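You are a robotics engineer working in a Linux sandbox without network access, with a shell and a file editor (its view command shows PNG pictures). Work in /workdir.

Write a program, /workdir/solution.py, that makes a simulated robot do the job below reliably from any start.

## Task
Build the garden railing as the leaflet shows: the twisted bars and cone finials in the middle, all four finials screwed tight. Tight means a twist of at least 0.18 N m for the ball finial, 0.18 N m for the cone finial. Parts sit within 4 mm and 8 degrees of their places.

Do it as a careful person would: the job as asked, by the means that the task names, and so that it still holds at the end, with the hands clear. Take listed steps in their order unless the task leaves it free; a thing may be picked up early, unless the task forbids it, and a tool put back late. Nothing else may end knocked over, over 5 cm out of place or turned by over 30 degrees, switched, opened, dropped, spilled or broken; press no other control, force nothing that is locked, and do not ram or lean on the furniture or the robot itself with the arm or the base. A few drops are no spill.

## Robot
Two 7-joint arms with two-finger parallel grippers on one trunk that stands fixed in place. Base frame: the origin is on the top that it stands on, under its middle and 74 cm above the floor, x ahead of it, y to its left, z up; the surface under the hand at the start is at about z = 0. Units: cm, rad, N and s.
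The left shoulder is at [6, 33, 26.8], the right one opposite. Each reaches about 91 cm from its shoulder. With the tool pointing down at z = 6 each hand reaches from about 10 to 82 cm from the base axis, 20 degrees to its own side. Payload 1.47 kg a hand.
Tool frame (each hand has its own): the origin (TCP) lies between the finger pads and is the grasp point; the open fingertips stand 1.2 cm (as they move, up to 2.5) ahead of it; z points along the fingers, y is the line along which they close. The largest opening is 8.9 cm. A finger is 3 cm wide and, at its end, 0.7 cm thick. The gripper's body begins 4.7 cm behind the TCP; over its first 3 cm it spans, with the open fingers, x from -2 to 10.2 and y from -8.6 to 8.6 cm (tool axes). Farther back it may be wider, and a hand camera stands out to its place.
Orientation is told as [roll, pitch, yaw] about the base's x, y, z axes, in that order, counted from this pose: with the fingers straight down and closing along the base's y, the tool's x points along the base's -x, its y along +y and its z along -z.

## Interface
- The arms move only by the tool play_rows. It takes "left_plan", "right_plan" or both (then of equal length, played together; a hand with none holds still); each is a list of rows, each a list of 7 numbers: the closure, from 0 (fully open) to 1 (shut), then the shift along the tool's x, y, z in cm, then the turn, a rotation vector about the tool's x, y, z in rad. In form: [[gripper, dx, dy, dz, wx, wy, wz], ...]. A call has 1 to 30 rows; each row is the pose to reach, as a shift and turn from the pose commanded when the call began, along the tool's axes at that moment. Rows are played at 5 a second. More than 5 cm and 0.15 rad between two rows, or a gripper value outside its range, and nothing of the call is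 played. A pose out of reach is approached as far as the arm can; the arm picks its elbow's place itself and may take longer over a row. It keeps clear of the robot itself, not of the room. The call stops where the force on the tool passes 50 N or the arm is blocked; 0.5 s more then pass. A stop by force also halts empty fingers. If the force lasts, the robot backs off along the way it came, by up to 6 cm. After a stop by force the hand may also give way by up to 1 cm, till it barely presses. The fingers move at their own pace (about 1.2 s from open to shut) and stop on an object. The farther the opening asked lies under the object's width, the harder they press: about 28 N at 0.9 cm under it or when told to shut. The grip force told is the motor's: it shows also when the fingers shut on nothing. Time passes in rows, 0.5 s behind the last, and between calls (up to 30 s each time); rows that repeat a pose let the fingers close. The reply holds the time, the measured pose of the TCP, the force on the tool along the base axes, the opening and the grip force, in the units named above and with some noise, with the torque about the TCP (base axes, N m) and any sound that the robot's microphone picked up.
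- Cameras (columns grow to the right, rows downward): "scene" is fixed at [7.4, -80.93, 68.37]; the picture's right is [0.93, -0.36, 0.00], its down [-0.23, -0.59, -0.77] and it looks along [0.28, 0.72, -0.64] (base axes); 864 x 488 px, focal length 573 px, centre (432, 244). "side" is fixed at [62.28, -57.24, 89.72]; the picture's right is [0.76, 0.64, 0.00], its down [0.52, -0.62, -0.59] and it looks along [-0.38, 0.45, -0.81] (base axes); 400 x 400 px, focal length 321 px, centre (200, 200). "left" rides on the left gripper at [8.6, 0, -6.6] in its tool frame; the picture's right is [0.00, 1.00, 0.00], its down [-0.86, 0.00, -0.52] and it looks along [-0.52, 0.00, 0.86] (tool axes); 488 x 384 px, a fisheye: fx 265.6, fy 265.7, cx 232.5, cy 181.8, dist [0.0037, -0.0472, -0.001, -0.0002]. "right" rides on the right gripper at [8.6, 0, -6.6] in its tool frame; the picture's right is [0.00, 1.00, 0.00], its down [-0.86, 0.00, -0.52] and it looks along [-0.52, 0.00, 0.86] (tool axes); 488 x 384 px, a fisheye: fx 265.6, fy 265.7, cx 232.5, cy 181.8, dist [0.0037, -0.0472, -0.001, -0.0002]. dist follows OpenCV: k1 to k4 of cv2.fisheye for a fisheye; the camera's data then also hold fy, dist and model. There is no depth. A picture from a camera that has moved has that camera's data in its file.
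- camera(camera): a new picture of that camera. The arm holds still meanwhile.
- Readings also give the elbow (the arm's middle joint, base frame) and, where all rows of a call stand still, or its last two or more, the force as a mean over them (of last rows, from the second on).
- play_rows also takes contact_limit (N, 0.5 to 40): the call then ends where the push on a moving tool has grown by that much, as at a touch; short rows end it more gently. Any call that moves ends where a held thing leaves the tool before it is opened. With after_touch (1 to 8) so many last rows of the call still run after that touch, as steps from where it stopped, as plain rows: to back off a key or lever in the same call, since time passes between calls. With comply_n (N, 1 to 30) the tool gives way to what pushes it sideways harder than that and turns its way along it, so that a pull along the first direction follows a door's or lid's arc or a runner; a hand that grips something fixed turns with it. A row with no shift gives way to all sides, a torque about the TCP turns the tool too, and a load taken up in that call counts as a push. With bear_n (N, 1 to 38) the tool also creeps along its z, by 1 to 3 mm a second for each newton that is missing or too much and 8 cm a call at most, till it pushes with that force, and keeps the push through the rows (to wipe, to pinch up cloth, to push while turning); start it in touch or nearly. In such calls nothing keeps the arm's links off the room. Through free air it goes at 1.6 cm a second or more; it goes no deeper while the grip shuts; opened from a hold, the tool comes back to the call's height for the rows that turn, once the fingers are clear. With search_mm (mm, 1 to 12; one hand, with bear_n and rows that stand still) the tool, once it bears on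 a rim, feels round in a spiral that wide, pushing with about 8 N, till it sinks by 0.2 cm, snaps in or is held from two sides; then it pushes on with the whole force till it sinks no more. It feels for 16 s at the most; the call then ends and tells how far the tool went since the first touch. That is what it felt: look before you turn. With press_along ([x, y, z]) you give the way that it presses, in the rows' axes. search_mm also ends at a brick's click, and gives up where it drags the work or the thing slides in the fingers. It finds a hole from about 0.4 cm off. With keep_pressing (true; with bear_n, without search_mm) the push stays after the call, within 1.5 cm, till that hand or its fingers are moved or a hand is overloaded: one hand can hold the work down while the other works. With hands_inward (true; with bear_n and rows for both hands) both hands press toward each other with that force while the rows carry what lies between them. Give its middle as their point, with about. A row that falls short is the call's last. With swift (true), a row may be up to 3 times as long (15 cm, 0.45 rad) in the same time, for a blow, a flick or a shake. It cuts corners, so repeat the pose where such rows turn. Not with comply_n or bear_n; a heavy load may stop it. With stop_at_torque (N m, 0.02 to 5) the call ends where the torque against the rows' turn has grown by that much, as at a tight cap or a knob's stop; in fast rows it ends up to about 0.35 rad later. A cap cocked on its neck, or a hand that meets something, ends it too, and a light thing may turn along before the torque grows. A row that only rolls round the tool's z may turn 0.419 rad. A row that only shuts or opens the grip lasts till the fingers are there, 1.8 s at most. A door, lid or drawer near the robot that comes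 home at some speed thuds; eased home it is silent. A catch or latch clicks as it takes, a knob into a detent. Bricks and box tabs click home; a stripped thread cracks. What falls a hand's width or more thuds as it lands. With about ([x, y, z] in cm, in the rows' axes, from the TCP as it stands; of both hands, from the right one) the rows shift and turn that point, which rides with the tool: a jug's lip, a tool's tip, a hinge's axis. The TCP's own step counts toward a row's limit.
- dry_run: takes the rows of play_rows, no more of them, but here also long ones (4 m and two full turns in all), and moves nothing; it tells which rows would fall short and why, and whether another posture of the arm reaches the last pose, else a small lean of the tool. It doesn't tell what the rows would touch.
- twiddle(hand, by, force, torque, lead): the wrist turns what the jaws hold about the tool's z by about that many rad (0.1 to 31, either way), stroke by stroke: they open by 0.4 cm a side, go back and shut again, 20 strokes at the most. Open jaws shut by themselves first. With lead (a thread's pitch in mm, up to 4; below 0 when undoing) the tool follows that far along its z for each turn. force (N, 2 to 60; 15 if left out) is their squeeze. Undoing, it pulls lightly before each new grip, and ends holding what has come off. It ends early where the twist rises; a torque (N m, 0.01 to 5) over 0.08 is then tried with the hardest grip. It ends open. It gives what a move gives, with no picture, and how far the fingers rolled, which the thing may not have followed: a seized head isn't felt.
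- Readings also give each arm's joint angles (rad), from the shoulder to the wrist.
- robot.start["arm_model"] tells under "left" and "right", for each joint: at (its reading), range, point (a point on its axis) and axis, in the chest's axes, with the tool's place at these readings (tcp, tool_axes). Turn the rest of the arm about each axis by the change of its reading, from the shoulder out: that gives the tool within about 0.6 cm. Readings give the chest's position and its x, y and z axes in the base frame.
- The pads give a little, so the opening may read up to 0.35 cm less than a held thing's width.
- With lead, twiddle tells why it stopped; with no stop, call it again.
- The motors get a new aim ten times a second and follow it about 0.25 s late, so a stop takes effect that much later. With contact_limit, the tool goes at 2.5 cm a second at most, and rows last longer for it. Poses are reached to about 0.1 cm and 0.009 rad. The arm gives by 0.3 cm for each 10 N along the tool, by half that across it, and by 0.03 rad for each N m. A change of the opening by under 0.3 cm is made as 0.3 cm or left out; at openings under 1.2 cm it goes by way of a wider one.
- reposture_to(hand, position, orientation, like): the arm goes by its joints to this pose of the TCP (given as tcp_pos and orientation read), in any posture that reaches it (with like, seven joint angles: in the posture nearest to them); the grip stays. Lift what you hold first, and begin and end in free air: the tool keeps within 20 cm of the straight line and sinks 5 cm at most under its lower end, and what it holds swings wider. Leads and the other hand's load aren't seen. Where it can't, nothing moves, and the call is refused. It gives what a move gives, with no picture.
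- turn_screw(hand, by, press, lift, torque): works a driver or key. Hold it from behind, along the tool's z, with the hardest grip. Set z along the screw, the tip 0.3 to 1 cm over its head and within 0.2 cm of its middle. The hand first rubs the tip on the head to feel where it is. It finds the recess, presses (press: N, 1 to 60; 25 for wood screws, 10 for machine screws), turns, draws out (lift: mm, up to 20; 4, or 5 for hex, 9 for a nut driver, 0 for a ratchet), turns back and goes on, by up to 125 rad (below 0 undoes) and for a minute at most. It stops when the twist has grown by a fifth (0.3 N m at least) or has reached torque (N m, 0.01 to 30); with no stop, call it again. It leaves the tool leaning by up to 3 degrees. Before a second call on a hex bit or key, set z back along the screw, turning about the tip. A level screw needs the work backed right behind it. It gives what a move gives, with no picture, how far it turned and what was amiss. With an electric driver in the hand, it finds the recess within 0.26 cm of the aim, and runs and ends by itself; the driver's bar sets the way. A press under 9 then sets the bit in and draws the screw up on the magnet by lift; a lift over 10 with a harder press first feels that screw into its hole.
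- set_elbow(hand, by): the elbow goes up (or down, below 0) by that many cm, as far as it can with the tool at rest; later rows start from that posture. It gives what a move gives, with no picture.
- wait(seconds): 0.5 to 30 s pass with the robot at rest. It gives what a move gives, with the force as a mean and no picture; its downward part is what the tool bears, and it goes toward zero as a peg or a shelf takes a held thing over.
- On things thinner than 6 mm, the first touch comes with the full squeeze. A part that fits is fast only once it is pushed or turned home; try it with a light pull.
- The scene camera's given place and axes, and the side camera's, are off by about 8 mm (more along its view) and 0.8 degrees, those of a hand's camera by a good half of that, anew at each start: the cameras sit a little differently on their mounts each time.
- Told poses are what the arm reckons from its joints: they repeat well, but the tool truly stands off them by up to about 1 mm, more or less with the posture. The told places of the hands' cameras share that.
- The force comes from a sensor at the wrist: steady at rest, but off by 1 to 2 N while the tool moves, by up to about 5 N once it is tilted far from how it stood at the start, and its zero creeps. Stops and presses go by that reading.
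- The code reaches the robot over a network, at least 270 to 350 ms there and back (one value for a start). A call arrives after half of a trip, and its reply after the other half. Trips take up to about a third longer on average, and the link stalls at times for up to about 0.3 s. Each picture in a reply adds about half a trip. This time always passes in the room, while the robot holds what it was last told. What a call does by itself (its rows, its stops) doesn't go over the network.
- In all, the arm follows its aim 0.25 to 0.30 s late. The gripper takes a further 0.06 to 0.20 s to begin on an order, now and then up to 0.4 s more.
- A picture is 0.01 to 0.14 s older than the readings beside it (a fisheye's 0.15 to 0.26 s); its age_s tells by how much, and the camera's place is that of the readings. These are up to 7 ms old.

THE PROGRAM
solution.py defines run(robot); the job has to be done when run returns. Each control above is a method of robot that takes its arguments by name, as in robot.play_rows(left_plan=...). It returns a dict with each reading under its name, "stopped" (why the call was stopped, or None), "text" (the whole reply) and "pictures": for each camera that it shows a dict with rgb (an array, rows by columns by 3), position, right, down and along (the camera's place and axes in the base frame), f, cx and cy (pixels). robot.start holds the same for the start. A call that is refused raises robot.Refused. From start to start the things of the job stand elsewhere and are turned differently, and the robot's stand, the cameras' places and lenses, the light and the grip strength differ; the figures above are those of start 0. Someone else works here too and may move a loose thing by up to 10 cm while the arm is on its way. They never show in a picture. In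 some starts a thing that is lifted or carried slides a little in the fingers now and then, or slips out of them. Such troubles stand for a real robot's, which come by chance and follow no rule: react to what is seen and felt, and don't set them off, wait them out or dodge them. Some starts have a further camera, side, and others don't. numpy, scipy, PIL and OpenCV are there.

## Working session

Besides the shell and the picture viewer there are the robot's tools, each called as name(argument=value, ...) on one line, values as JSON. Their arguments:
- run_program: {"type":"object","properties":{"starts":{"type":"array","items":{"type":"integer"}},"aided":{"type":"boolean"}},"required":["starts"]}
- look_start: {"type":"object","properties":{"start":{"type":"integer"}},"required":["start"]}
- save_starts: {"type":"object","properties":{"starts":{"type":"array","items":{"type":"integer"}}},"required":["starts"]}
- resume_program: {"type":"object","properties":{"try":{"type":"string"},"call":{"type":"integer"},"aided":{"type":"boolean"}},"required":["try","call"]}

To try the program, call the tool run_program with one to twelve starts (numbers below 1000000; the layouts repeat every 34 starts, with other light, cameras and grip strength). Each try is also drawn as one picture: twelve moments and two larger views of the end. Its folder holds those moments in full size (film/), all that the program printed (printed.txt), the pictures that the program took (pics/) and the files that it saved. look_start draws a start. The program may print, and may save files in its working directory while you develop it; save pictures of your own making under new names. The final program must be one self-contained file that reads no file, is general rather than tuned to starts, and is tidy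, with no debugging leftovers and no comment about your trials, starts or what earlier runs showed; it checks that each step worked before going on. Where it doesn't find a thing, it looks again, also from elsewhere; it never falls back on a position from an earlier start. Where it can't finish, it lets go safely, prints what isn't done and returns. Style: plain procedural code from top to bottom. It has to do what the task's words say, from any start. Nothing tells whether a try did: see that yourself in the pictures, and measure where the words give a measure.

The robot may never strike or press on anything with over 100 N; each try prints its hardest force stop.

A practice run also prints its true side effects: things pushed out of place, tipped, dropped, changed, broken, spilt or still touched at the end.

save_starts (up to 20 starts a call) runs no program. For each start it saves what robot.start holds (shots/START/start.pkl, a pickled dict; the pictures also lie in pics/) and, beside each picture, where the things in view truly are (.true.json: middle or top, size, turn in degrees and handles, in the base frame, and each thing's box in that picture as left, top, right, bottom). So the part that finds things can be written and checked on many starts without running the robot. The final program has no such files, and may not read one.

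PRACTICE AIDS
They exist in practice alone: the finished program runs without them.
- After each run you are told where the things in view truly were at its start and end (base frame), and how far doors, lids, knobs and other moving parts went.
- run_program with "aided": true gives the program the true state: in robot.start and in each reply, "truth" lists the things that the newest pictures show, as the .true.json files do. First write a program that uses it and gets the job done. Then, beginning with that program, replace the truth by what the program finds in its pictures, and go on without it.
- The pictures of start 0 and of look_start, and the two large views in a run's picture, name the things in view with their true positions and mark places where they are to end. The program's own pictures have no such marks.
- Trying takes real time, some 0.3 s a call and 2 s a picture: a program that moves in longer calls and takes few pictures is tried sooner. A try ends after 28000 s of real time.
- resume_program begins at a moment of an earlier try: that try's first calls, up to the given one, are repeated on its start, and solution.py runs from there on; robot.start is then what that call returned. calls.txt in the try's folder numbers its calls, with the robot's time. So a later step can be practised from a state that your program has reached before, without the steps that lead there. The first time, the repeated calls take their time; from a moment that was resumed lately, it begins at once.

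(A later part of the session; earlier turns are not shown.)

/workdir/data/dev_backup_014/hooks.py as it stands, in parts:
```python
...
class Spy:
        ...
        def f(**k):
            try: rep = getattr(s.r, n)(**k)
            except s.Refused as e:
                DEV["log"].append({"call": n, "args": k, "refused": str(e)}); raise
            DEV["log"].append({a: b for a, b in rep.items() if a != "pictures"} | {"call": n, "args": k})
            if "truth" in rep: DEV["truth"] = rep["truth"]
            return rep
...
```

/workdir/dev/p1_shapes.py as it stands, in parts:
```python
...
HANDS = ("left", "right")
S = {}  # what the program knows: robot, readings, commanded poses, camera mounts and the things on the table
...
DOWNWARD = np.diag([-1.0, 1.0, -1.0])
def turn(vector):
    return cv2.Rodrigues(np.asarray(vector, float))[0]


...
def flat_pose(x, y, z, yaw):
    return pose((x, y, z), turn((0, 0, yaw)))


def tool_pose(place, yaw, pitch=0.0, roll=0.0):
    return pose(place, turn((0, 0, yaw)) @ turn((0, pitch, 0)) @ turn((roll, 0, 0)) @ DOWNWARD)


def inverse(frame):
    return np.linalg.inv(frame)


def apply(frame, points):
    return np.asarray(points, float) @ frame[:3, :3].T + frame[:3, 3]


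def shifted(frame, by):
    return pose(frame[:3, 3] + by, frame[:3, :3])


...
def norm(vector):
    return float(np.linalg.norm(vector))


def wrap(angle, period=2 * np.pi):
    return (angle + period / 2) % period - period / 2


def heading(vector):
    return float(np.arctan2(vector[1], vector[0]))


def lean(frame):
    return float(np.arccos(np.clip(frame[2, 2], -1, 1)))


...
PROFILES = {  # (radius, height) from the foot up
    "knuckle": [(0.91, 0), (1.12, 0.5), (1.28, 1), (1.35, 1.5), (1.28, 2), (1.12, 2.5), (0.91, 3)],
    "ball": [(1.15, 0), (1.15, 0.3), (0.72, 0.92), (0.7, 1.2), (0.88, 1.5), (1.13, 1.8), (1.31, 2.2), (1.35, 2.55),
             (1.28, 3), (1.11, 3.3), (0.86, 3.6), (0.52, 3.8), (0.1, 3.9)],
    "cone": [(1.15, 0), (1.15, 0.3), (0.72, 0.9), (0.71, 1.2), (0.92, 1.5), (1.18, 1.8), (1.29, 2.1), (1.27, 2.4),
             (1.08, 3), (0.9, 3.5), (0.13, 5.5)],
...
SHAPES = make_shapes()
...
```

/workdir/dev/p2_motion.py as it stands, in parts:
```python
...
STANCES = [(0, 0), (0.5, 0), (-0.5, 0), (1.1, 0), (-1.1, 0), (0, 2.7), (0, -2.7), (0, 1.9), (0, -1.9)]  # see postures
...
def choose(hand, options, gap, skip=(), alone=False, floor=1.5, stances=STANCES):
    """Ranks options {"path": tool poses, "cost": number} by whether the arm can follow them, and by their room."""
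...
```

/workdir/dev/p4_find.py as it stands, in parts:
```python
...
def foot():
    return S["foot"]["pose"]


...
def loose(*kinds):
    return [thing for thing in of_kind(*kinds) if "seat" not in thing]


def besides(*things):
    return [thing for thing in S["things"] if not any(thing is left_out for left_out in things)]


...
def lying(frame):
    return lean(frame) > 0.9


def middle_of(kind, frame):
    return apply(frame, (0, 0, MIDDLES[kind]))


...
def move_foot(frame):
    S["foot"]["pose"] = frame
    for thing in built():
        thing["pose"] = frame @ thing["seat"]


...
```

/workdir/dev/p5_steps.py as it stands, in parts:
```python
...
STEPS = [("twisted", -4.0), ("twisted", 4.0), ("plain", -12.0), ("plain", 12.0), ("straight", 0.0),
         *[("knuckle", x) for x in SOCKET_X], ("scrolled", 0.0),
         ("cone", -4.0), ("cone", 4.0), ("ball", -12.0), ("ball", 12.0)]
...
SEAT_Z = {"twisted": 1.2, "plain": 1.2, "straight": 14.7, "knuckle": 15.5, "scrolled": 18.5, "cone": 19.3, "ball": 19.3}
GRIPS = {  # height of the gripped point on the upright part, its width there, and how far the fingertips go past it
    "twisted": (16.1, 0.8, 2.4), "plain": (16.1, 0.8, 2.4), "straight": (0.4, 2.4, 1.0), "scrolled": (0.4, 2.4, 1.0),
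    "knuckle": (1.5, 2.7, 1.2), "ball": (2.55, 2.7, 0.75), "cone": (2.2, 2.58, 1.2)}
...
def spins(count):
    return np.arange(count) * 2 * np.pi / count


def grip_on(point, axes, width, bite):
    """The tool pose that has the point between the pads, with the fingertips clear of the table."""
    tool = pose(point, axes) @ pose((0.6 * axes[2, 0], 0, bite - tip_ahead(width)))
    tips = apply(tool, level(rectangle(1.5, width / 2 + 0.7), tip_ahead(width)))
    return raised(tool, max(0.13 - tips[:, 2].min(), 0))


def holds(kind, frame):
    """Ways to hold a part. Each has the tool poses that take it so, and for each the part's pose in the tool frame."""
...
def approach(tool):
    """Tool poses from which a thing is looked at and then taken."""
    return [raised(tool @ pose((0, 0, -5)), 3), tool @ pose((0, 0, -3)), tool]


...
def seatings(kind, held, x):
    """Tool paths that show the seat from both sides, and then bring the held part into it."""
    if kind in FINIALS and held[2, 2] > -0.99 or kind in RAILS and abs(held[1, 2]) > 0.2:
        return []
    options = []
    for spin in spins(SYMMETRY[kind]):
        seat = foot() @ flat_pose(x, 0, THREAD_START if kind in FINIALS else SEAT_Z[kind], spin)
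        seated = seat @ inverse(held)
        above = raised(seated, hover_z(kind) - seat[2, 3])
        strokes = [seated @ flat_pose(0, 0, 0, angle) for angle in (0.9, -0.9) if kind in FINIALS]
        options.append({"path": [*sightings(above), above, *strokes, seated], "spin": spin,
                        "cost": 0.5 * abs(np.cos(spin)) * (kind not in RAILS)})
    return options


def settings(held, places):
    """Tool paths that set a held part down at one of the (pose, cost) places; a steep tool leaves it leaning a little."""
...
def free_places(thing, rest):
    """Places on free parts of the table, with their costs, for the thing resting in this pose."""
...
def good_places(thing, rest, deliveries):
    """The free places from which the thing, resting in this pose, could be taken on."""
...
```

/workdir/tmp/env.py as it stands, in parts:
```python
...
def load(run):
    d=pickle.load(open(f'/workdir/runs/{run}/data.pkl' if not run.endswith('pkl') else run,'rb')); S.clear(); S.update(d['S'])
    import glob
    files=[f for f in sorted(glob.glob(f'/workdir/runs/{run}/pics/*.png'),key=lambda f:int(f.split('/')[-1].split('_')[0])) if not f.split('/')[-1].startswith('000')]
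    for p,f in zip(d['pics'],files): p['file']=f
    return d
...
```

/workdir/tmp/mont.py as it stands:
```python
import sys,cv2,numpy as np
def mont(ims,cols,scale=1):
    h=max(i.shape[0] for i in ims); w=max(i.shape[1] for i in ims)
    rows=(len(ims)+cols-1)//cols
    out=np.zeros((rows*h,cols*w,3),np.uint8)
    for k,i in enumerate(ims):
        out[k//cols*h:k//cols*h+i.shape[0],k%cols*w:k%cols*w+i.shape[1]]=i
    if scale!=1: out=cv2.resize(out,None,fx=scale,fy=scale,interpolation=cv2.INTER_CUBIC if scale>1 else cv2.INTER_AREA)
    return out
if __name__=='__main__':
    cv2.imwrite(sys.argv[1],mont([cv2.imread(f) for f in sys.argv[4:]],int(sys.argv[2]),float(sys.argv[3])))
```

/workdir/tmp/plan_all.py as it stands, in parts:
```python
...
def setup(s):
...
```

```bash
cd /workdir; cat tmp/plan_all.py; cat tmp/t12.py; cat tmp/env.py; cat tmp/lg.sh; cat tmp/pics.py; ls runs | tail -20
```

```text
exec(open('/workdir/tmp/env.py').read())
T=pickle.load(open('/workdir/data/truth2.pkl','rb')); S0=pickle.load(open('/workdir/data/S_012_start136.pkl','rb'))
if sys.argv[1]=='noflip': del STANCES[5:]
def true_pose(t):
    k=KIND[t['name']]; y=np.radians(t['yaw']); R=turn((0,0,y))@turn((np.radians(t['tilt']),0,0))
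    if k=='scrolled' and t['tilt']<10: R=turn((0,0,y))
    if k=='leaflet':
        R=turn((0,0,y)); R=R if R[:2,1]@np.array(t['centre'][:2])>0 else turn((0,0,y+np.pi))
    return pose(np.array(t['centre'])-R[:,2]*HALF[k],R)
def setup(s):
    S.clear(); S.update(S0,failed=[],dice=np.random.default_rng(0),parked=dict.fromkeys(HANDS,True),busy='left',closure=dict.fromkeys(HANDS,0.))
    S['things']=[{'kind':KIND[t['name']],'pose':true_pose(t)} for t in T[s] if t['name'] not in('rail rest','bar block')]
    for t in loose(*PROFILES):
        if not lying(t['pose']): t['pose'][2,3]=0
    bars=np.array([t['pose'][:3,3] for t in loose(*BARS)]); far=max(bars,key=lambda b:norm(b-bars.mean(0)))
    S['things'].append({'kind':'block','pose':flat_pose(*bars.mean(0)[:2],0,heading(far-bars.mean(0)))})
    r=of_kind('straight')[0]; S['things'].append({'kind':'rest','pose':flat_pose(*r['pose'][:2,3],0,heading(r['pose'][:3,0]))})
    S['foot']=of_kind('foot')[0]; P=np.array([t['centre'] for t in T[s]])
    S['edges']=(max(75,P[:,0].max()+12),P[:,1].min()-18,P[:,1].max()+12); S['room']=fence(*S['edges'])
if __name__=='__main__' and len(sys.argv)>2:
  for s in eval(sys.argv[2]):
    setup(s); out=[]; t0=time.time()
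    for kind,x in STEPS:
        o=''
        try:
            for _ in range(4):
                thing,plan=plan_step(kind,x); tk=plan['takes'][0]; o+=f"{plan['hand'][0]}{'%.1f'%tk['room']*bool(tk['room']<.8)}{'t'*int(plan['cost'])}{'F'*bool(abs(tk['joints'][4])>1.7)}"
                if 'places' not in plan: break
                opt=roomy(choose(plan['hand'],settings(plan['takes'][0]['held'],plan['places']),plan['width']+1,skip=[thing],alone=True))[0]
                fr=opt['frame']; thing['pose']=flat_pose(*fr[:2, 3], 0, heading(fr[:3, 0])) if kind in RAILS else fr; o+='>' if lean(fr)>.2 else '^'
        except Stuck as e: thing=loose(kind)[0]; o+='NONE'+str(thing['pose'][:2,3].round())
        out.append(o+' |'*((kind,x) in [STEPS[k] for k in (3,4,8,9,11)])); thing['seat']=flat_pose(x,0,SEAT_Z[kind],0); move_foot(foot())
    print(s,' '.join(out),round(time.time()-t0),flush=True)
import sys; sys.argv=['x','noflip']
exec(open('/workdir/tmp/plan_all.py').read())
import io
ims=[]
for s in (1,4,13,16):
    setup(s)
    for kind,x in STEPS[:10]:
        t=loose(kind)[0]; t['seat']=flat_pose(x,0,SEAT_Z[kind],0); move_foot(foot())
    th=loose('cone')[0]; to_seat=lambda held: seatings('cone',held,-4)
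    fp=free_places(th,np.eye(4)); gp=good_places(th,np.eye(4),to_seat)
    print(s,S['edges'],th['pose'][:3,3],'free',[tuple(f[:2,3].round()) for f,c in fp[::12]],'good',[tuple(f[:2,3].round()) for f,c in gp[::12]])
    for h in holds('cone',th['pose'])[:8]:
        paths=settings(h['helds'][0],gp); 
        print('  ',round(h['helds'][0][2,2],2),len(paths),[(round(max([o['room'] for o in choose(hd,[{'path':approach(h['tools'][0]),'cost':0}],h['open'],skip=[th],alone=True)],default=-9),1), round(max([o['room'] for o in choose(hd,paths,3.6,skip=[th],alone=True)],default=-9),1) if paths else None) for hd in HANDS])
import sys,pickle
sys.path.insert(0,'/workdir/tmp')
src=''.join(open(f'/workdir/dev/{n}').read() for n in open('/workdir/dev/parts.txt').read().split())
exec(src)
from mont import mont
def load(run):
    d=pickle.load(open(f'/workdir/runs/{run}/data.pkl' if not run.endswith('pkl') else run,'rb')); S.clear(); S.update(d['S'])
    import glob
    files=[f for f in sorted(glob.glob(f'/workdir/runs/{run}/pics/*.png'),key=lambda f:int(f.split('/')[-1].split('_')[0])) if not f.split('/')[-1].startswith('000')]
    for p,f in zip(d['pics'],files): p['file']=f
    return d
def rgb_of(p): return p['rgb'] if 'rgb' in p else cv2.imread(p['file'])[:,:,::-1].copy()
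def view_of(p):
    v=dict(p,rgb=rgb_of(p)); v['image']=cv2.GaussianBlur(np.float32(v['rgb']),(0,0),.6); v['free']=np.ones(v['image'].shape[:2],np.uint8)
    if v['hand']: remount(v)
    return v
def overlay(v,items,box=None,sc=3,g=.7):
    x0,y0,x1,y1=box or (0,0,v['rgb'].shape[1],v['rgb'].shape[0])
    im=np.uint8(255*(v['rgb'][y0:y1,x0:x1,::-1]/255.)**g); im=cv2.resize(im,None,fx=sc,fy=sc,interpolation=cv2.INTER_CUBIC)
    for it in items:
        if isinstance(it,np.ndarray): px=project(v,it)
        else:
            m=outline(v,apply(it[1],it[0]['points']),it[0])
            if not m: continue
            px=m[3]
        for p in px:
            q=((p-(x0,y0)+.5)*sc-.5)
            if abs(q).max()<1e4: cv2.circle(im,(int(q[0]*16),int(q[1]*16)),16,(0,255,0),-1,cv2.LINE_AA,4)
    return im
def save(ims,cols): cv2.imwrite('/workdir/tmp/a.png',mont(ims,cols,1))
def truths(d):
    allt={}
    for T in [d['start'].get('truth',[])]+[p['truth'] or [] for p in d['pics']]:
        for t in T: allt[t['name'],tuple(np.round(np.array(t['centre'])/2)) if t['name'] not in ('foot rail','railing leaflet','bar block','rail rest') else 0]=t
    out=[]
    for t in allt.values():
        if not any(u['name']==t['name'] and norm(np.array(u['centre'])-t['centre'])<1 for u in out): out.append(t)
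    return out
SURVEY=[136,137,138,139,140,141,142,144,145,153,157,158]
KIND={'foot rail':'foot','plain bar':'plain','twisted bar':'twisted','copper knuckle':'knuckle','straight rail':'straight','scrolled rail':'scrolled','ball finial':'ball','cone finial':'cone','bar block':'block','rail rest':'rest','railing leaflet':'leaflet'}
HALF={'foot':2.3,'plain':9.5,'twisted':9.5,'knuckle':1.5,'straight':.4,'scrolled':1.6,'ball':1.95,'cone':2.75,'block':2,'rest':.6,'leaflet':13.3}
LOG=[]
def debug(*a): LOG.append(a)
def offline_survey(run):
    d=load(run); S.update(things=[],edges=(100,-90,75),failed=[],busy='left',parked=dict.fromkeys(HANDS,True),mount={h:np.zeros(6) for h in HANDS})
    views=[view_of(p) for p in d['pics'][:8] if p['label']=='over']
    frame, score = match(charter([unblocked(view) for view in views]), TEMPLATES["leaflet"], outside([]), 2 * np.pi, 120)
    S["things"].append({"kind": "leaflet", "pose": frame}); chart = charter([unblocked(view) for view in views]); S["edges"] = table_edges(chart)
    S["foot"] = {"kind": "foot", "pose": match(chart, TEMPLATES["foot"], outside([]))[0]}; S["things"].append(S["foot"])
    calibrate(views); take_stock(views); S["room"] = fence(*S["edges"]); return d,views
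#!/bin/bash
# lg.sh run_start from to [width]
grep -v -e identify -e parked -e "] rail " -e "] block" -e "] bar " -e calibrate /workdir/runs/$1/log.txt | sed 's/np.float64//g; s/  */ /g' | awk -F'[][ ]' -v a=${2:-0} -v b=${3:-99999} '$2>=a && $2<=b' | cut -c1-${4:-170}
exec(open('/workdir/tmp/env.py').read())
import re
d=load(sys.argv[1]); ims=[]
box=tuple(map(int,sys.argv[5].split(','))) if len(sys.argv)>5 else (0,0,488,384); g=float(sys.argv[6]) if len(sys.argv)>6 else .8
sel=sys.argv[2]
for i,p in enumerate(d['pics']):
    if (i in eval(f'list(np.r_[{sel}])') if re.match(r'^[\d,:]+$',sel) else re.search(sel,p['label'])):
        im=np.uint8(255*(rgb_of(p)[box[1]:box[3],box[0]:box[2],::-1]/255.)**g); im=cv2.resize(im,None,fx=float(sys.argv[4]),fy=float(sys.argv[4]),interpolation=cv2.INTER_AREA if float(sys.argv[4])<1 else cv2.INTER_CUBIC)
        cv2.putText(im,f"{i} {p['hand'][0]} {p['label']}",(3,14),0,.5,(0,0,255),1); ims.append(im)
save(ims,int(sys.argv[3]))
013_start137
013_start138
013_start139
013_start140
013_start141
013_start142
013_start144
013_start145
013_start153
013_start157
013_start158
014_start136
014_start137
014_start139
014_start140
014_start141
014_start144
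014_start153
014_start158
015_start0
```

View /workdir/start0/pics/000_scene.png

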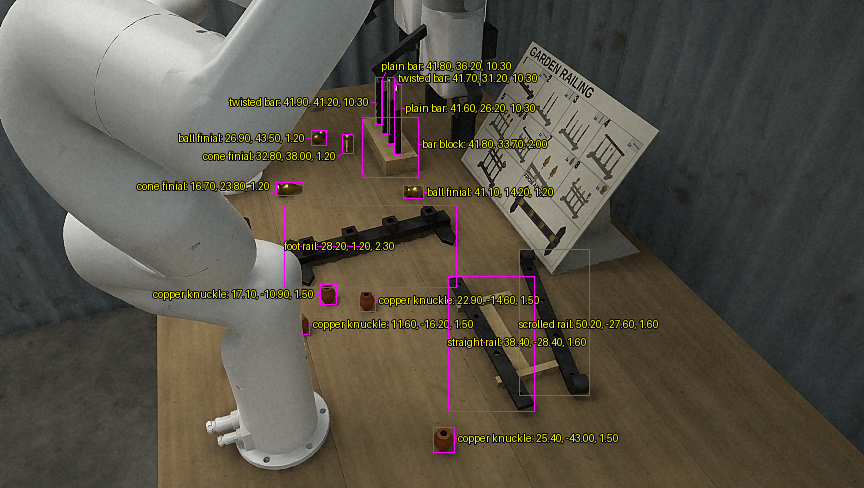

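```bash
cd /workdir; python - <<'E'
import re
s=open('tmp/plan_all.py').read()
s=s.replace("S['edges']=(max(75,P[:,0].max()+12),P[:,1].min()-18,P[:,1].max()+12)","S['edges']=(max(75,P[:,0].max()+12),min(P[:,1].min()-18,-70) if s!=17 else -49,max(P[:,1].max()+12,56) if s!=17 else 41)")
open('tmp/plan_all.py','w').write(s)
E
(timeout 550 python tmp/plan_all.py noflip 'range(0,17)' > tmp/o1.txt 2>&1 &) ; timeout 550 python tmp/plan_all.py noflip 'range(17,34)' > tmp/o2.txt 2>&1; sleep 20; cat tmp/o1.txt tmp/o2.txt
```

```text
0 l l l l | l | l l lt rt | r | l0.5^r l^l | l^r l0.3tt^l 18
1 l l l l | r | l r l0.8t rt | r | NONE[18. 36.] NONE[28. 11.] | r0.3 ltt^r 21
2 l l l l | r | l r r r | r | ltt^l NONE[25. 15.] | ltt^l NONE[12. 16.] 34
3 l l l r | r | l r ltt r0.5tt | r | l l^l | l^l l^r 19
4 l l l r | r | l r r rt | r | NONE[25. 31.] NONE[27. 13.] | r l^r 18
5 l l l l | l | l l rt r0.3tt | l0.2 | l0.5^l l0.0^l | l0.7t^l NONE[11. 16.] 34
6 l l l l | r | r lt rt rtt | r>r | l0.4^l l0.0ttt^r | l l^r 17
7 rt r r l | r | r r r r | r | l^r NONE[18. 25.] | r r 9
8 l l r l | r | l r lt rtt | l | ltt^l NONE[25. 15.] | rt^l ltt^r 25
9 l l l l | r | l r lt r0.7t | r | ltt^l NONE[14. 13.] | l0.2tt^l NONE[21. 17.] 27
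10 l l l l | l | l r rt rtt | r | NONE[17. 31.] NONE[5. 9.] | l^l NONE[22. 22.] 32
11 l l l l | r | r r l0.5 rtt | r | l^l l^l | r l^l 15
12 l l l l | l0.2 | l lt rt rtt | r | NONE[24. 39.] NONE[16.  9.] | l rt^r 21
13 l l l l | r | l r rt rtt | r | NONE[30. 40.] NONE[26. 17.] | rtt^l NONE[18. 12.] 35
14 l l l l | r | l r rt ltt | r | NONE[27. 42.] NONE[13.  3.] | r NONE[17. 19.] 23
15 l l l l | r | r r rt r0.8tt | r | NONE[18. 29.] NONE[20. 12.] | l l 17
17 r rt lt rt | l | l l lt lt | NONE[ 7. 17.] | l NONE[56. -4.] | rt^l l^l 20
18 l l l r | r | l r r r0.3tt | r | l rt^l | l0.6^l NONE[33. 32.] 21
19 l l l l | r | l r lt rt | r | r l0.6t^l | l0.1^l ltt^l 18
20 l l l l | l | l r rt ltt | l | l NONE[29. 10.] | r0.6 NONE[38. 31.] 19
21 l l l l | r | l rt rt r0.4tt | r | ltt^l NONE[17. -1.] | r0.3 l^l 23
22 l r l r | r | r r rt r0.1tt | r | l^l NONE[19. 24.] | l l^r 18
23 l l r l | r | r r l rtt | r | l^l NONE[21. 27.] | l^l NONE[16. 10.] 27
24 l l l l | r | l r rt ltt | r | l NONE[ 6. 11.] | l^l rt^r 20
25 l l l l | l | l l l l0.2t | l>l | l l | l lt^l 19
26 l l l l | r | l r rt rtt | r | ltt^l NONE[23. 10.] | l ltt^l 19
27 l r l r | l | r r r rt | l | lt^l NONE[30. 16.] | l r 14
28 l l l l | l | l lt lt rtt | r | r0.2^l NONE[23. 20.] | ltt^l lt^r 25
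29 l l l l | r | l l r r | r | ltt^l NONE[21.  2.] | l l 14
30 l l l r | r | rt rt r0.7t rtt | r | NONE[23. 33.] NONE[21. 11.] | l^l l^r0.8 23
31 l l l l | l | r r lt rt | l | NONE[18. 37.] NONE[27. 28.] | ltt^r NONE[13. 23.] 34
32 l l l l | l | l lt rt l0.5t | r | l0.7tt^l NONE[22. 47.] | l ltt^l 20
33 l l l l | r | r r rt r0.6tt | r | l^l NONE[24.  5.] | l NONE[12.  8.] 22
```

```bash
cd /workdir; cat > tmp/t13.py <<'E'
import sys; sys.argv=['x','noflip']
exec(open('/workdir/tmp/plan_all.py').read())
for s in (1,2,29):
    setup(s)
    for kind,x in STEPS[:10]:
        t=loose(kind)[0]; t['seat']=flat_pose(x,0,SEAT_Z[kind],0); move_foot(foot())
    for th in loose('cone'):
        if not lying(th['pose']): continue
        to_seat=lambda held: seatings('cone',held,-4)
        up=good_places(th,np.eye(4),to_seat)
        middle=middle_of('cone',th['pose'])
        as_it_is = shifted(th["pose"], (-middle[0], -middle[1], -apply(th["pose"], SHAPES['cone']["points"])[:, 2].min()))
        fp=free_places(th,as_it_is)
        gp=good_places(th,as_it_is,lambda held: settings(held, up))
        print(s,th['pose'][:3,3],round(lean(th['pose']),2),'up',len(up),'free',len(fp),'good',len(gp), as_it_is[:3,3])
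        for h in holds('cone',th['pose'])[:8]:
            paths=settings(h['helds'][0],gp); pu=settings(h['helds'][0],up)
            print('  ',round(h['helds'][0][2,2],2),len(paths),len(pu),[(round(float(max([o['room'] for o in choose(hd,[{'path':approach(h['tools'][0]),'cost':0}],h['open'],skip=[th],alone=True)],default=-9)),1), round(float(max([o['room'] for o in choose(hd,paths,3.6,skip=[th],alone=True)],default=-9)),1) if paths else None) for hd in HANDS])
E
python tmp/t13.py
```

```text
1 [17.845 35.785  1.725] 1.76 up 84 free 84 good 26 [-0.805  1.898  1.705]
   0.19 0 0 [(-9.0, None), (-7.8, None)]
   0.19 0 0 [(-9.0, None), (-7.8, None)]
   -0.21 0 0 [(-14.8, None), (-2.1, None)]
   -0.36 0 84 [(-1.2, None), (-1.5, None)]
   -0.3 0 0 [(-14.2, None), (-2.6, None)]
   -0.69 0 0 [(-9.0, None), (-0.3, None)]
   -0.76 0 0 [(-0.1, None), (-0.1, None)]
   -0.82 0 84 [(-0.9, None), (-0.9, None)]
1 [27.944 11.005  1.725] 1.76 up 84 free 84 good 28 [ 0.568 -1.982  1.705]
   0.19 0 0 [(2.0, None), (2.0, None)]
   0.19 0 0 [(2.0, None), (2.0, None)]
   -0.21 0 0 [(-0.5, None), (1.5, None)]
   -0.36 0 84 [(-9.0, None), (-1.3, None)]
   -0.3 0 0 [(-9.0, None), (-0.7, None)]
   -0.69 0 0 [(-9.0, None), (-9.0, None)]
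   -0.76 0 0 [(-9.0, None), (-9.0, None)]
   -0.82 0 84 [(-9.0, None), (-9.0, None)]
2 [24.77  14.893  1.725] 1.76 up 84 free 84 good 24 [-2.009 -0.464  1.705]
   0.19 0 0 [(0.2, None), (-0.1, None)]
   0.19 0 0 [(0.2, None), (-0.1, None)]
   -0.21 0 0 [(0.9, None), (0.9, None)]
   -0.36 0 84 [(-0.2, None), (-0.2, None)]
   -0.3 0 0 [(1.4, None), (1.4, None)]
   -0.69 0 0 [(0.4, None), (-0.5, None)]
   -0.76 0 0 [(-0.7, None), (-9.0, None)]
   -0.82 0 84 [(-1.6, None), (-9.0, None)]
29 [20.974  1.817  1.725] 1.76 up 84 free 84 good 50 [-1.853 -0.904  1.705]
   0.19 0 0 [(-0.4, None), (-0.4, None)]
   0.19 0 0 [(-0.4, None), (-0.4, None)]
   -0.21 0 0 [(-0.4, None), (-0.4, None)]
   -0.36 0 84 [(-2.2, None), (-2.2, None)]
   -0.3 0 0 [(-0.1, None), (-0.1, None)]
   -0.69 0 0 [(-1.4, None), (-1.4, None)]
   -0.76 0 0 [(-2.4, None), (-2.4, None)]
   -0.82 0 84 [(-3.5, None), (-3.5, None)]
```

```bash
cd /workdir; python - <<'E'
s=open('dev/p5_steps.py').read()
s=s.replace('''    options = []
    for frame, cost in places:
        tool = frame @ inverse(held)
        extra =''','''    options = []
    for frame, cost in places:
        tool = max([frame @ flat_pose(0, 0, 0, spin) @ inverse(held) for spin in spins(1 + lying(frame))], key=lambda tool: -tool[2, 2])
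        extra =''')
open('dev/p5_steps.py','w').write(s)
s=open('tmp/plan_all.py').read()
s=s.replace("    if k=='scrolled' and","    if k in PROFILES: R=R@turn((0,0,np.pi/2))\n    if k=='scrolled' and")
open('tmp/plan_all.py','w').write(s)
E
(timeout 550 python tmp/plan_all.py noflip 'range(0,17)' > tmp/o1.txt 2>&1 &) ; timeout 550 python tmp/plan_all.py noflip 'range(17,34)' > tmp/o2.txt 2>&1; sleep 20; cat tmp/o1.txt tmp/o2.txt
```

```text
0 l l l l | l | l l lt rt | r | l0.5^r l^l | l^r l0.3tt^l 16
1 l l l l | r | l r l0.8t rt | r | l>r^l ltt>l^l | r0.3 ltt^r 22
2 l l l l | r | l r r r | r | l>r^l ltt^l | ltt>ltt^r l^l 31
3 l l l r | r | l r ltt r0.5tt | r | l l^l | l^l l^r 17
4 l l l r | r | l r r rt | r | l>ltt>l^l l^l | r l^r 19
5 l l l l | l | l l rt r0.3tt | l0.2 | l0.5^l l0.0^l | ltt>l0.7t^l l^l 28
6 l l l l | r | r lt rt rtt | r>r | l0.4^l l0.0ttt^r | l l^r 15
7 rt r r l | r | r r r r | r | l^r ltt>lF^r | r r 11
8 l l r l | r | l r lt rtt | l | r>l^l ltt^l | rt^l ltt^r 22
9 l l l l | r | l r lt r0.7t | r | l>r^l ltt^l | l0.2tt^l r>l^l 29
10 l l l l | l | l r rt rtt | r | ltt>l^l NONE[17. 31.] | ltt>r^l l^l 29
11 l l l l | r | r r l0.5 rtt | r | l^l l^l | r l^l 14
12 l l l l | l0.2 | l lt rt rtt | r | r>r^l ltt>l^l | l rt^r 22
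13 l l l l | r | l r rt rtt | r | r>l^l ltt>l^l | r>l^r rtt^l 30
14 l l l l | r | l r rt ltt | r | l>r^l ltt>l^l | r rtt>l^r 28
15 l l l l | r | r r rt r0.8tt | r | l0.2>l0.2tt>l^l l^l | l l 20
16 l l l l | r | l r r r | r | l>l0.1^r l^l | l^r l^l 14
17 r rt lt rt | l | l l lt lt | NONE[ 7. 17.] | l l>l^l | rt^l l^l 21
18 l l l r | r | l r r r0.3tt | r | l rt^l | l0.6^l ltt>l^l 26
19 l l l l | r | l r lt rt | r | r l0.6t^l | l0.1^l ltt^l 17
20 l l l l | l | l r rt ltt | l | l l>l^l | r0.6 l>l^l 25
21 l l l l | r | l rt rt r0.4tt | r | l>r^l ltt^l | r0.3 l^l 20
22 l r l r | r | r r rt r0.1tt | r | l^l ltt>l^l | l l^r 19
23 l l r l | r | r r l rtt | r | l^l ltt>lF^l | r>l^l r^r 24
24 l l l l | r | l r rt ltt | r | l ltt>l^l | l^l rt^r 21
25 l l l l | l | l l l l0.2t | l>l | l l | l lt^l 17
26 l l l l | r | l r rt rtt | r | r>l^r ltt^r | l ltt^l 17
27 l r l r | l | r r r rt | l | l>r^l lt^r | l r 13
28 l l l l | l | l lt lt rtt | r | ltt>l^l r0.2^l | ltt^l lt^r 23
29 l l l l | r | l l r r | r | ltt>l^l ltt^l | l l 15
30 l l l r | r | rt rt r0.7t rtt | r | ltt>ltt>l^l l^l | l^l l^r0.8 25
31 l l l l | l | r r lt rt | l | l>ltt>l^r l^r | ltt^r NONE[13. 23.] 36
32 l l l l | l | l lt rt l0.5t | r | l0.7tt^l ltt>r^r | l ltt^l 21
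33 l l l l | r | r r rt r0.6tt | r | l>l^l l^l | l l0.5>l^r 25
```

```bash
cd /workdir; cat > tmp/t14.py <<'E'
import sys; sys.argv=['x','noflip']
exec(open('/workdir/tmp/plan_all.py').read())
import itertools
for s,kind,near in ((10,'cone',(17,31)),(31,'ball',(13,23)),(6,'cone',None),(5,'cone',None),(15,'cone',None)):
    setup(s)
    for k,x in STEPS[:10]:
        t=loose(k)[0]; t['seat']=flat_pose(x,0,SEAT_Z[k],0); move_foot(foot())
    th=min(loose(kind),key=lambda t:norm(t['pose'][:2,3]-(near or (6,33))))
    end=th['pose']; height,width,_=GRIPS[kind]; p=apply(end,(0,0,height))
    print(s,kind,p,'dist',norm(p[:2]-(6,33)),'rel heading',wrap(heading(end[:3,2])-heading(p[:2]-(6,33))), 'near',sorted([(round(norm(t['pose'][:2,3]-p[:2]),1),t['kind']) for t in besides(th)])[:3])
    if not lying(end): continue
    for op in (2.6,1.3):
        opts=[]
        for tilt,side,roll,skew in itertools.product((0,.3,-.3,.55,-.55,.8,-.8),(1,-1),(0,.3,-.3,.55,-.55),(0,.6,-.6)):
            ax=turn((0,0,skew))@turn(roll*end[:3,2])@(tool_pose((0,0,0),heading(end[:3,2]),tilt)[:3,:3]*(side,side,1))
            opts.append({'path':approach(grip_on(p,ax,width,1.1)),'cost':0,'k':(tilt,side,roll,skew)})
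        for hd in HANDS:
            r=sorted(choose(hd,opts,width+op,skip=[th],alone=True),key=lambda o:-o['room'])
            print('  ',op,hd,[(o['k'],round(float(o['room']),1)) for o in r[:5]], [(o['k'],round(float(o['room']),1)) for o in r if o['k'][3]==0][:2])
E
python tmp/t14.py
```

```text
10 cone [16.8   33.26   1.305] dist 10.803131705045963 rel heading 1.546717180770126 near [(8.6, 'ball'), (12.3, 'ball'), (23.8, 'block')]
   2.6 left [((-0.8, -1, 0.55, 0.6), 0.2), ((-0.55, -1, 0.55, 0.6), -0.0), ((-0.55, 1, 0.55, 0.6), -0.0), ((0, -1, 0.55, -0.6), -0.1), ((0, 1, 0.55, -0.6), -0.1)] [((0.55, -1, 0.55, 0), -0.1), ((0.55, 1, 0.55, 0), -0.1)]
   2.6 right [((-0.55, 1, 0.55, 0.6), -1.5), ((-0.55, -1, 0.55, 0.6), -1.5), ((0.3, -1, 0.55, -0.6), -1.6), ((0.3, 1, 0.55, -0.6), -1.6), ((-0.55, 1, 0.3, 0.6), -1.9)] [((0, -1, 0.55, 0), -2.0), ((0, 1, 0.55, 0), -2.0)]
   1.3 left [((-0.8, -1, 0.55, 0.6), 0.6), ((-0.55, -1, 0.55, 0.6), 0.4), ((-0.55, 1, 0.55, 0.6), 0.4), ((0.55, -1, 0.55, 0), 0.4), ((0.55, 1, 0.55, 0), 0.4)] [((0.55, -1, 0.55, 0), 0.4), ((0.55, 1, 0.55, 0), 0.4)]
   1.3 right [((-0.55, -1, 0.55, 0.6), -1.1), ((-0.55, 1, 0.55, 0.6), -1.1), ((0.3, -1, 0.55, -0.6), -1.3), ((0.3, 1, 0.55, -0.6), -1.3), ((0, -1, 0.55, 0), -1.5)] [((0, -1, 0.55, 0), -1.5), ((0, 1, 0.55, 0), -1.7)]
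31 ball [10.341 24.015  1.231] dist 9.978783696376086 rel heading -2.387336885482507 near [(11.1, 'ball'), (14.9, 'cone'), (16.6, 'knuckle')]
   2.6 left [((-0.55, 1, 0.3, -0.6), 0.4), ((-0.55, 1, 0.55, -0.6), 0.3), ((-0.55, 1, 0, -0.6), -0.1), ((-0.3, 1, 0.55, -0.6), -0.4), ((-0.3, 1, -0.55, -0.6), -0.6)] [((0, 1, -0.55, 0), -0.7), ((0, -1, -0.55, 0), -0.7)]
   2.6 right [((-0.55, 1, 0.55, -0.6), -1.6), ((-0.3, 1, 0.55, -0.6), -1.6), ((-0.55, 1, 0.3, -0.6), -1.7), ((-0.55, 1, 0.55, 0), -2.5), ((-0.8, 1, 0.55, 0), -2.6)] [((-0.55, 1, 0.55, 0), -2.5), ((-0.8, 1, 0.55, 0), -2.6)]
   1.3 left [((-0.55, 1, 0.3, -0.6), 0.2), ((-0.55, 1, 0.55, -0.6), 0.2), ((-0.55, 1, 0, -0.6), -0.1), ((-0.55, 1, -0.55, 0.6), -0.4), ((-0.55, -1, -0.55, 0.6), -0.4)] [((0, 1, -0.55, 0), -0.5), ((0, -1, -0.55, 0), -0.5)]
   1.3 right [((-0.55, 1, 0.55, -0.6), -1.6), ((-0.3, 1, 0.55, -0.6), -1.6), ((-0.55, 1, 0.3, -0.6), -1.7), ((-0.8, 1, 0.55, 0), -2.3), ((-0.55, 1, 0.3, 0), -2.3)] [((-0.8, 1, 0.55, 0), -2.3), ((-0.55, 1, 0.3, 0), -2.3)]
6 cone [13.437 23.885  1.305] dist 11.76361821942702 rel heading -1.1381436864502446 near [(19.6, 'ball'), (20.6, 'cone'), (22.7, 'ball')]
   2.6 left [((0.55, -1, -0.55, 0.6), 1.4), ((0.55, 1, -0.55, 0.6), 1.4), ((0.3, -1, -0.55, 0.6), 1.4), ((0.3, 1, -0.55, 0.6), 1.4), ((0.55, -1, -0.3, 0.6), 1.3)] [((0.8, 1, -0.55, 0), 1.2), ((0.55, 1, -0.55, 0), 1.0)]
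   2.6 right [((0.8, 1, -0.55, 0.6), 0.2), ((0.55, 1, -0.55, 0.6), 0.0), ((0.55, -1, -0.55, 0.6), 0.0), ((0.3, -1, -0.55, 0.6), 0.0), ((0.3, 1, -0.55, 0.6), -0.1)] [((0.8, 1, -0.55, 0), -0.3), ((0.8, -1, -0.55, 0), -0.5)]
   1.3 left [((0.55, -1, -0.55, 0.6), 1.6), ((0.55, 1, -0.55, 0.6), 1.6), ((0.3, -1, -0.55, 0.6), 1.6), ((0.8, 1, -0.55, 0), 1.5), ((0.3, 1, -0.55, 0.6), 1.4)] [((0.8, 1, -0.55, 0), 1.5), ((0.55, 1, -0.55, 0), 1.3)]
   1.3 right [((0.8, 1, -0.55, 0.6), 0.2), ((0.3, -1, -0.55, 0.6), 0.1), ((0.55, 1, -0.55, 0.6), 0.1), ((0.55, -1, -0.55, 0.6), 0.1), ((0.8, 1, -0.55, 0), 0.1)] [((0.8, 1, -0.55, 0), 0.1), ((0.55, 1, -0.55, 0), -0.2)]
5 cone [21.823 13.647  1.305] dist 24.998669491443415 rel heading 1.3741104759529605 near [(10.9, 'knuckle'), (10.9, 'plain'), (11.4, 'ball')]
   2.6 left [((0.8, 1, 0, 0.6), 1.9), ((0.3, 1, 0, 0.6), 1.7), ((0.3, -1, 0, 0.6), 1.7), ((-0.55, -1, -0.3, 0.6), 1.6), ((-0.55, 1, -0.3, 0.6), 1.6)] [((-0.3, -1, 0, 0), 1.6), ((-0.3, 1, 0, 0), 1.6)]
   2.6 right [((0.3, -1, 0, 0.6), 1.8), ((0.3, 1, 0, 0.6), 1.6), ((-0.55, -1, -0.3, 0.6), 1.6), ((-0.55, 1, -0.3, 0.6), 1.6), ((0.55, 1, -0.3, 0), 1.6)] [((0.55, 1, -0.3, 0), 1.6), ((-0.3, 1, 0, 0), 1.6)]
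   1.3 left [((-0.55, -1, 0, 0), 1.8), ((-0.55, 1, 0, 0), 1.8), ((0.8, 1, 0, 0.6), 1.8), ((-0.3, -1, 0, 0), 1.8), ((-0.3, 1, 0, 0), 1.8)] [((-0.55, -1, 0, 0), 1.8), ((-0.55, 1, 0, 0), 1.8)]
   1.3 right [((-0.55, 1, 0, 0), 1.8), ((-0.55, -1, 0, 0), 1.8), ((0, 1, 0, -0.6), 1.8), ((-0.3, 1, 0, 0), 1.8), ((-0.3, -1, 0, 0), 1.8)] [((-0.55, 1, 0, 0), 1.8), ((-0.55, -1, 0, 0), 1.8)]
15 cone [16.647 30.186  1.305] dist 11.01252313768113 rel heading 2.527281952974053 near [(18.2, 'cone'), (20.3, 'ball'), (20.7, 'ball')]
   2.6 left [((-0.8, -1, 0.3, 0.6), 1.6), ((-0.8, -1, -0.3, 0.6), 1.6), ((-0.55, 1, 0.3, 0.6), 1.6), ((-0.55, 1, -0.3, 0.6), 1.6), ((-0.55, 1, 0.55, 0.6), 1.4)] [((-0.55, 1, -0.55, 0), 0.5), ((-0.8, -1, 0.55, 0), 0.5)]
   2.6 right [((-0.55, 1, 0, 0.6), 0.3), ((-0.55, 1, -0.3, 0.6), 0.2), ((-0.8, -1, 0.3, 0.6), 0.1), ((-0.55, 1, 0.3, 0.6), 0.1), ((-0.3, 1, -0.55, 0.6), 0.1)] [((-0.8, 1, -0.55, 0), -1.0), ((-0.8, 1, 0.55, 0), -1.0)]
   1.3 left [((-0.55, 1, -0.3, 0.6), 1.5), ((-0.8, -1, -0.3, 0.6), 1.5), ((-0.8, -1, 0.3, 0.6), 1.4), ((-0.55, 1, 0.3, 0.6), 1.4), ((-0.55, 1, -0.55, 0.6), 1.3)] [((-0.8, -1, 0.55, 0), 0.7), ((-0.55, 1, -0.55, 0), 0.7)]
   1.3 right [((-0.55, 1, 0, 0.6), 0.1), ((-0.3, 1, -0.55, 0.6), -0.0), ((-0.55, 1, -0.3, 0.6), -0.0), ((-0.8, -1, -0.3, 0.6), -0.0), ((-0.8, -1, 0.3, 0.6), -0.1)] [((-0.8, 1, 0.55, 0), -0.8), ((-0.8, -1, 0.55, 0), -0.8)]
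```

```bash
cd /workdir; cat > tmp/t15.py <<'E'
import sys; sys.argv=['x','flip']
exec(open('/workdir/tmp/plan_all.py').read())
import itertools
setup(17)
for t in S['things']: print(t['kind'],t['pose'][:3,3].round(1),round(heading(t['pose'][:3,0]),2))
for k,x in STEPS[:9]:
    t=loose(k)[0]; t['seat']=flat_pose(x,0,SEAT_Z[k],0); move_foot(foot())
th=loose('scrolled')[0]; f=th['pose']
opts=[]
for tilt,spin,roll,dx in itertools.product((0,.2,-.2,.4,-.4),(0,np.pi),(0,.15,-.15),(0,2,-2)):
    own=f@flat_pose(0,0,0,spin)
    opts.append({'path':approach(grip_on(apply(f,(dx,0,.4)),own[:3,:3]@turn((roll,0,0))@turn((0,tilt,0))@DOWNWARD,2.4,1.0)),'cost':0,'k':(tilt,round(spin),roll,dx)})
for hd in HANDS:
  for st in (STANCES[:5],STANCES[5:],[(1.6,0),(-1.6,0),(2.2,0),(-2.2,0)]):
    r=sorted(choose(hd,opts,3.7,skip=[th],alone=True,stances=st),key=lambda o:-o['room'])
    print('  ',hd,[(o['k'],round(float(o['room']),1)) for o in r[:5]], [(o['k'],round(float(o['room']),1),o['joints'].round(1)) for o in r if o['k'][2:]==(0,0)][:2])
E
python tmp/t15.py; ls shots | head -50 | tr '\n' ' '
```

```text
foot [42.  15.6  0. ] -2.98
plain [ 75.2 -15.9   0.8] 2.91
knuckle [ 36.6 -20.6   0. ] -3.12
twisted [ 80.1 -17.    0.8] 2.91
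knuckle [  6.7 -13.7   0. ] -1.85
twisted [ 70.4 -14.8   0.8] 2.91
knuckle [18.4  7.5  0. ] 0.1
plain [ 65.5 -13.6   0.8] 2.91
knuckle [8.9 0.6 0. ] -1.05
straight [24.  -8.2  1.2] 2.98
scrolled [ 6.7 16.6  0. ] 0.31
ball [ 52.1 -11.6   1.1] -1.26
cone [75.2 14.8  0. ] -1.38
cone [55.6 -3.7  1.7] 0.94
ball [75.   3.4  0. ] -1.41
leaflet [ 41.5 -36.6   0. ] -3.14
block [ 72.8 -15.3   0. ] 2.91
rest [24.  -8.2  0. ] 2.98
   left [((-0.2, 0, 0.15, -2), 1.6), ((-0.4, 3, -0.15, 2), 0.2), ((0.4, 0, 0.15, 2), 0.2), ((-0.2, 0, 0.15, 0), -0.3), ((-0.4, 3, -0.15, 0), -0.5)] [((-0.4, 0, 0, 0), -4.6, array([ 2.5, -0.8, -0.5,  3. , -0.6,  1.3, -0.4])), ((0.4, 3, 0, 0), -4.7, array([ 2.5, -0.8, -0.5,  3. , -0.6,  1.3,  2.8]))]
   left [((0.2, 0, 0.15, 2), 1.7), ((-0.2, 3, -0.15, 2), 1.7), ((0, 3, 0, 0), 1.7), ((0, 0, 0, 0), 1.7), ((0, 0, 0, 2), 1.7)] [((0, 3, 0, 0), 1.7, array([ 2.5, -0.5, -0.7,  2.8,  2.7, -0.8, -0.7])), ((0, 0, 0, 0), 1.7, array([ 2.5, -0.5, -0.7,  2.8,  2.7, -0.8,  2.5]))]
   left [((-0.4, 0, 0, -2), 1.3), ((-0.4, 0, 0.15, 2), 0.6), ((0.4, 3, -0.15, 2), 0.6), ((-0.4, 0, 0.15, 0), 0.3), ((0.4, 3, -0.15, 0), 0.3)] [((-0.4, 0, 0, 0), 0.2, array([-0.2,  1.1,  2.2,  2.9, -0.9,  1.6, -0.1]))]
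   right [((0.4, 0, 0.15, 2), -1.0), ((-0.4, 3, -0.15, 2), -1.0), ((0, 0, 0.15, 0), -1.3), ((0, 3, -0.15, 0), -1.3), ((0.4, 0, 0.15, 0), -1.6)] [((0.2, 3, 0, 0), -2.3, array([ 0.6,  0.4,  1.1,  2.1, -0.8,  0.9,  1.9])), ((-0.2, 0, 0, 0), -2.3, array([ 0.6,  0.4,  1.1,  2.1, -0.8,  0.9, -1.3]))]
   right [((-0.2, 0, 0.15, -2), -3.9), ((0.2, 3, -0.15, -2), -3.9), ((-0.4, 3, -0.15, 2), -4.7), ((0.4, 0, 0.15, 2), -4.7), ((-0.2, 0, 0.15, 0), -5.2)] [((0.4, 3, 0, 0), -5.7, array([-2. , -0.9, -2.1,  1.6,  1.9, -1.4, -0.9])), ((-0.4, 0, 0, 0), -5.7, array([-2. , -0.9, -2.1,  1.6,  1.9, -1.4,  2.3]))]
   right [((0, 0, 0.15, -2), -0.6), ((0, 3, -0.15, -2), -0.6), ((0.4, 0, 0.15, 2), -1.0), ((-0.4, 3, -0.15, 2), -1.0), ((0, 3, -0.15, 0), -1.3)] [((-0.2, 0, 0, 0), -2.2, array([-2.7, -1. , -1.6,  2.1, -1.3,  1.4, -1. ])), ((0.2, 3, 0, 0), -2.2, array([-2.7, -1. , -1.6,  2.1, -1.3,  1.4,  2.1]))]
0 1 10 11 12 13 14 15 16 17 18 19 2 20 21 22 23 24 25 26 27 28 29 3 30 31 32 33 4 5 6 7 8 9 
```

```bash
cd /workdir; grep -h -A1 twiddle runs/014_start*/log.txt | sed 's/np.float64//g; s/  */ /g' | cut -c1-330 | head -40; python - <<'E'
import pickle
d=pickle.load(open('/workdir/runs/014_start136/data.pkl','rb'))
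for l in d['log']:
    if l['call']=='twiddle': print(l['args'], l['text'][-900:]); break
E
grep -n -i -e "moving" -e "went" runs/014_start136/printed.txt | head; ls runs/014_start136
```

```text
[1246 p115] twiddle [24.18, 0.89, 23.22] [-0.016, -0.014, 1.695] F [0.2, -0.1, 0.1] gap 3.92 fingers rolled: 12.497 strokes: 6
[1246 p116] TRUE cone finial [24.2, 0.9, 22.5] [19.8, 25.3] 158.0 0
[1299 p116] twiddle [24.26, 0.99, 23.17] [0.005, -0.009, 1.717] F [0.3, -0.2, 0.3] gap 3.88 fingers rolled: 12.497 strokes: 6
[1299 p117] TRUE cone finial [24.2, 0.9, 22.3] [19.5, 25.1] 163.0 0
[1353 p117] twiddle [24.17, 0.98, 23.27] [0.002, -0.005, 1.71] F [0.4, 0.3, 0.2] gap 3.88 fingers rolled: 12.497 strokes: 6
[1353 p118] TRUE cone finial [24.2, 0.9, 22.1] [19.3, 24.8] 167.0 0
[1368 p118] twiddle [24.22, 1.0, 23.51] [-0.005, 0.0, 1.161] F [0.3, 0.2, -0.3] gap 3.88 fingers rolled: 0.175 strokes: 2 stopped: the twist at the wrist rose to the torque asked for
[1368 p119] TRUE cone finial [24.2, 0.9, 22.0] [19.3, 24.8] 137.0 0
--
[1537 p128] twiddle [32.24, 1.72, 23.42] [-0.002, -0.003, 1.754] F [0.2, 0.1, 0.0] gap 3.92 fingers rolled: 12.497 strokes: 6
[1537 p129] TRUE cone finial [32.2, 1.5, 22.5] [19.8, 25.3] 162.0 0
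[1590 p129] twiddle [32.2, 1.6, 23.2] [0.003, -0.002, 1.737] F [0.2, -0.2, 0.0] gap 3.88 fingers rolled: 12.497 strokes: 6
[1590 p130] TRUE cone finial [32.2, 1.5, 22.3] [19.5, 25.1] 166.0 0
[1646 p130] twiddle [32.16, 1.6, 23.35] [-0.002, 0.002, 1.747] F [0.4, -0.5, 0.1] gap 3.84 fingers rolled: 12.497 strokes: 6
[1646 p131] TRUE cone finial [32.2, 1.5, 22.1] [19.3, 24.8] 170.0 0
[1661 p131] twiddle [32.24, 1.69, 23.46] [0.0, -0.002, 1.1] F [0.2, 0.1, -0.2] gap 3.84 fingers rolled: 0.349 strokes: 2 stopped: the twist at the wrist rose to the torque asked for
[1661 p132] TRUE cone finial [32.2, 1.5, 22.0] [19.3, 24.8] 135.0 0
--
[1792 p141] twiddle [16.37, 0.09, 24.79] [0.007, 0.004, 1.302] F [0.4, 0.2, 0.3] gap 0.0 heard: thud fingers rolled: 3.491 strokes: 2 stopped: the grip shut on nothing
[1792 p142] TRUE ball finial [24.3, -4.5, 1.2] [-0.5, 3.0] -4.0 87
--
[2010 p162] twiddle [16.24, 0.15, 25.02] [-0.003, -0.003, 1.299] F [0.3, 0.1, -0.3] gap 0.0 heard: thud fingers rolled: 3.491 strokes: 2 stopped: the grip shut on nothing
[2010 p163] TRUE ball finial [17.6, -5.8, 1.2] [-0.5, 3.0] -170.0 87
{'hand': 'left', 'by': 12.5, 'force': 15, 'torque': 0.26, 'lead': 0.1} clock: 1245.8
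left_tcp_pos: [24.18, 0.89, 23.22]
left_orientation: [-0.016, -0.014, 1.695]
left_contact_force: [0.2, -0.1, 0.1]
left_mean force: [0.19, -0.08, 0.17]
left_wrist_torque: [0.0, 0.02, -0.02]
left_finger_gap: 3.92
left_finger_force: 0.1
left_joint angles: [0.737, -0.351, 0.3, 2.363, 0.091, 1.122, -0.468]
left_elbow: [1.01, 35.42, 56.02]
right_tcp_pos: [42.88, -32.89, 70.53]
right_orientation: [0.82, 0.536, -2.018]
right_contact_force: [0.0, -0.5, 0.2]
right_mean force: [-0.01, -0.47, 0.22]
right_wrist_torque: [0.06, 0.03, 0.05]
right_finger_gap: 3.96
right_finger_force: 0.2
right_joint angles: [0.0, -0.604, 0.002, 1.606, -0.002, 1.196, -0.885]
right_elbow: [-6.31, -33.01, 53.9]
chest position: [-0.01, 0.02, 26.79]
chest axes: [[1.0, 0.0, 0.0], [0.0, 1.0, 0.0], [0.0, 0.0, 1.0]]
fingers rolled: 12.497
strokes: 6
calls.txt
data.pkl
film
film.png
log.txt
pics
printed.txt
solution.py
```

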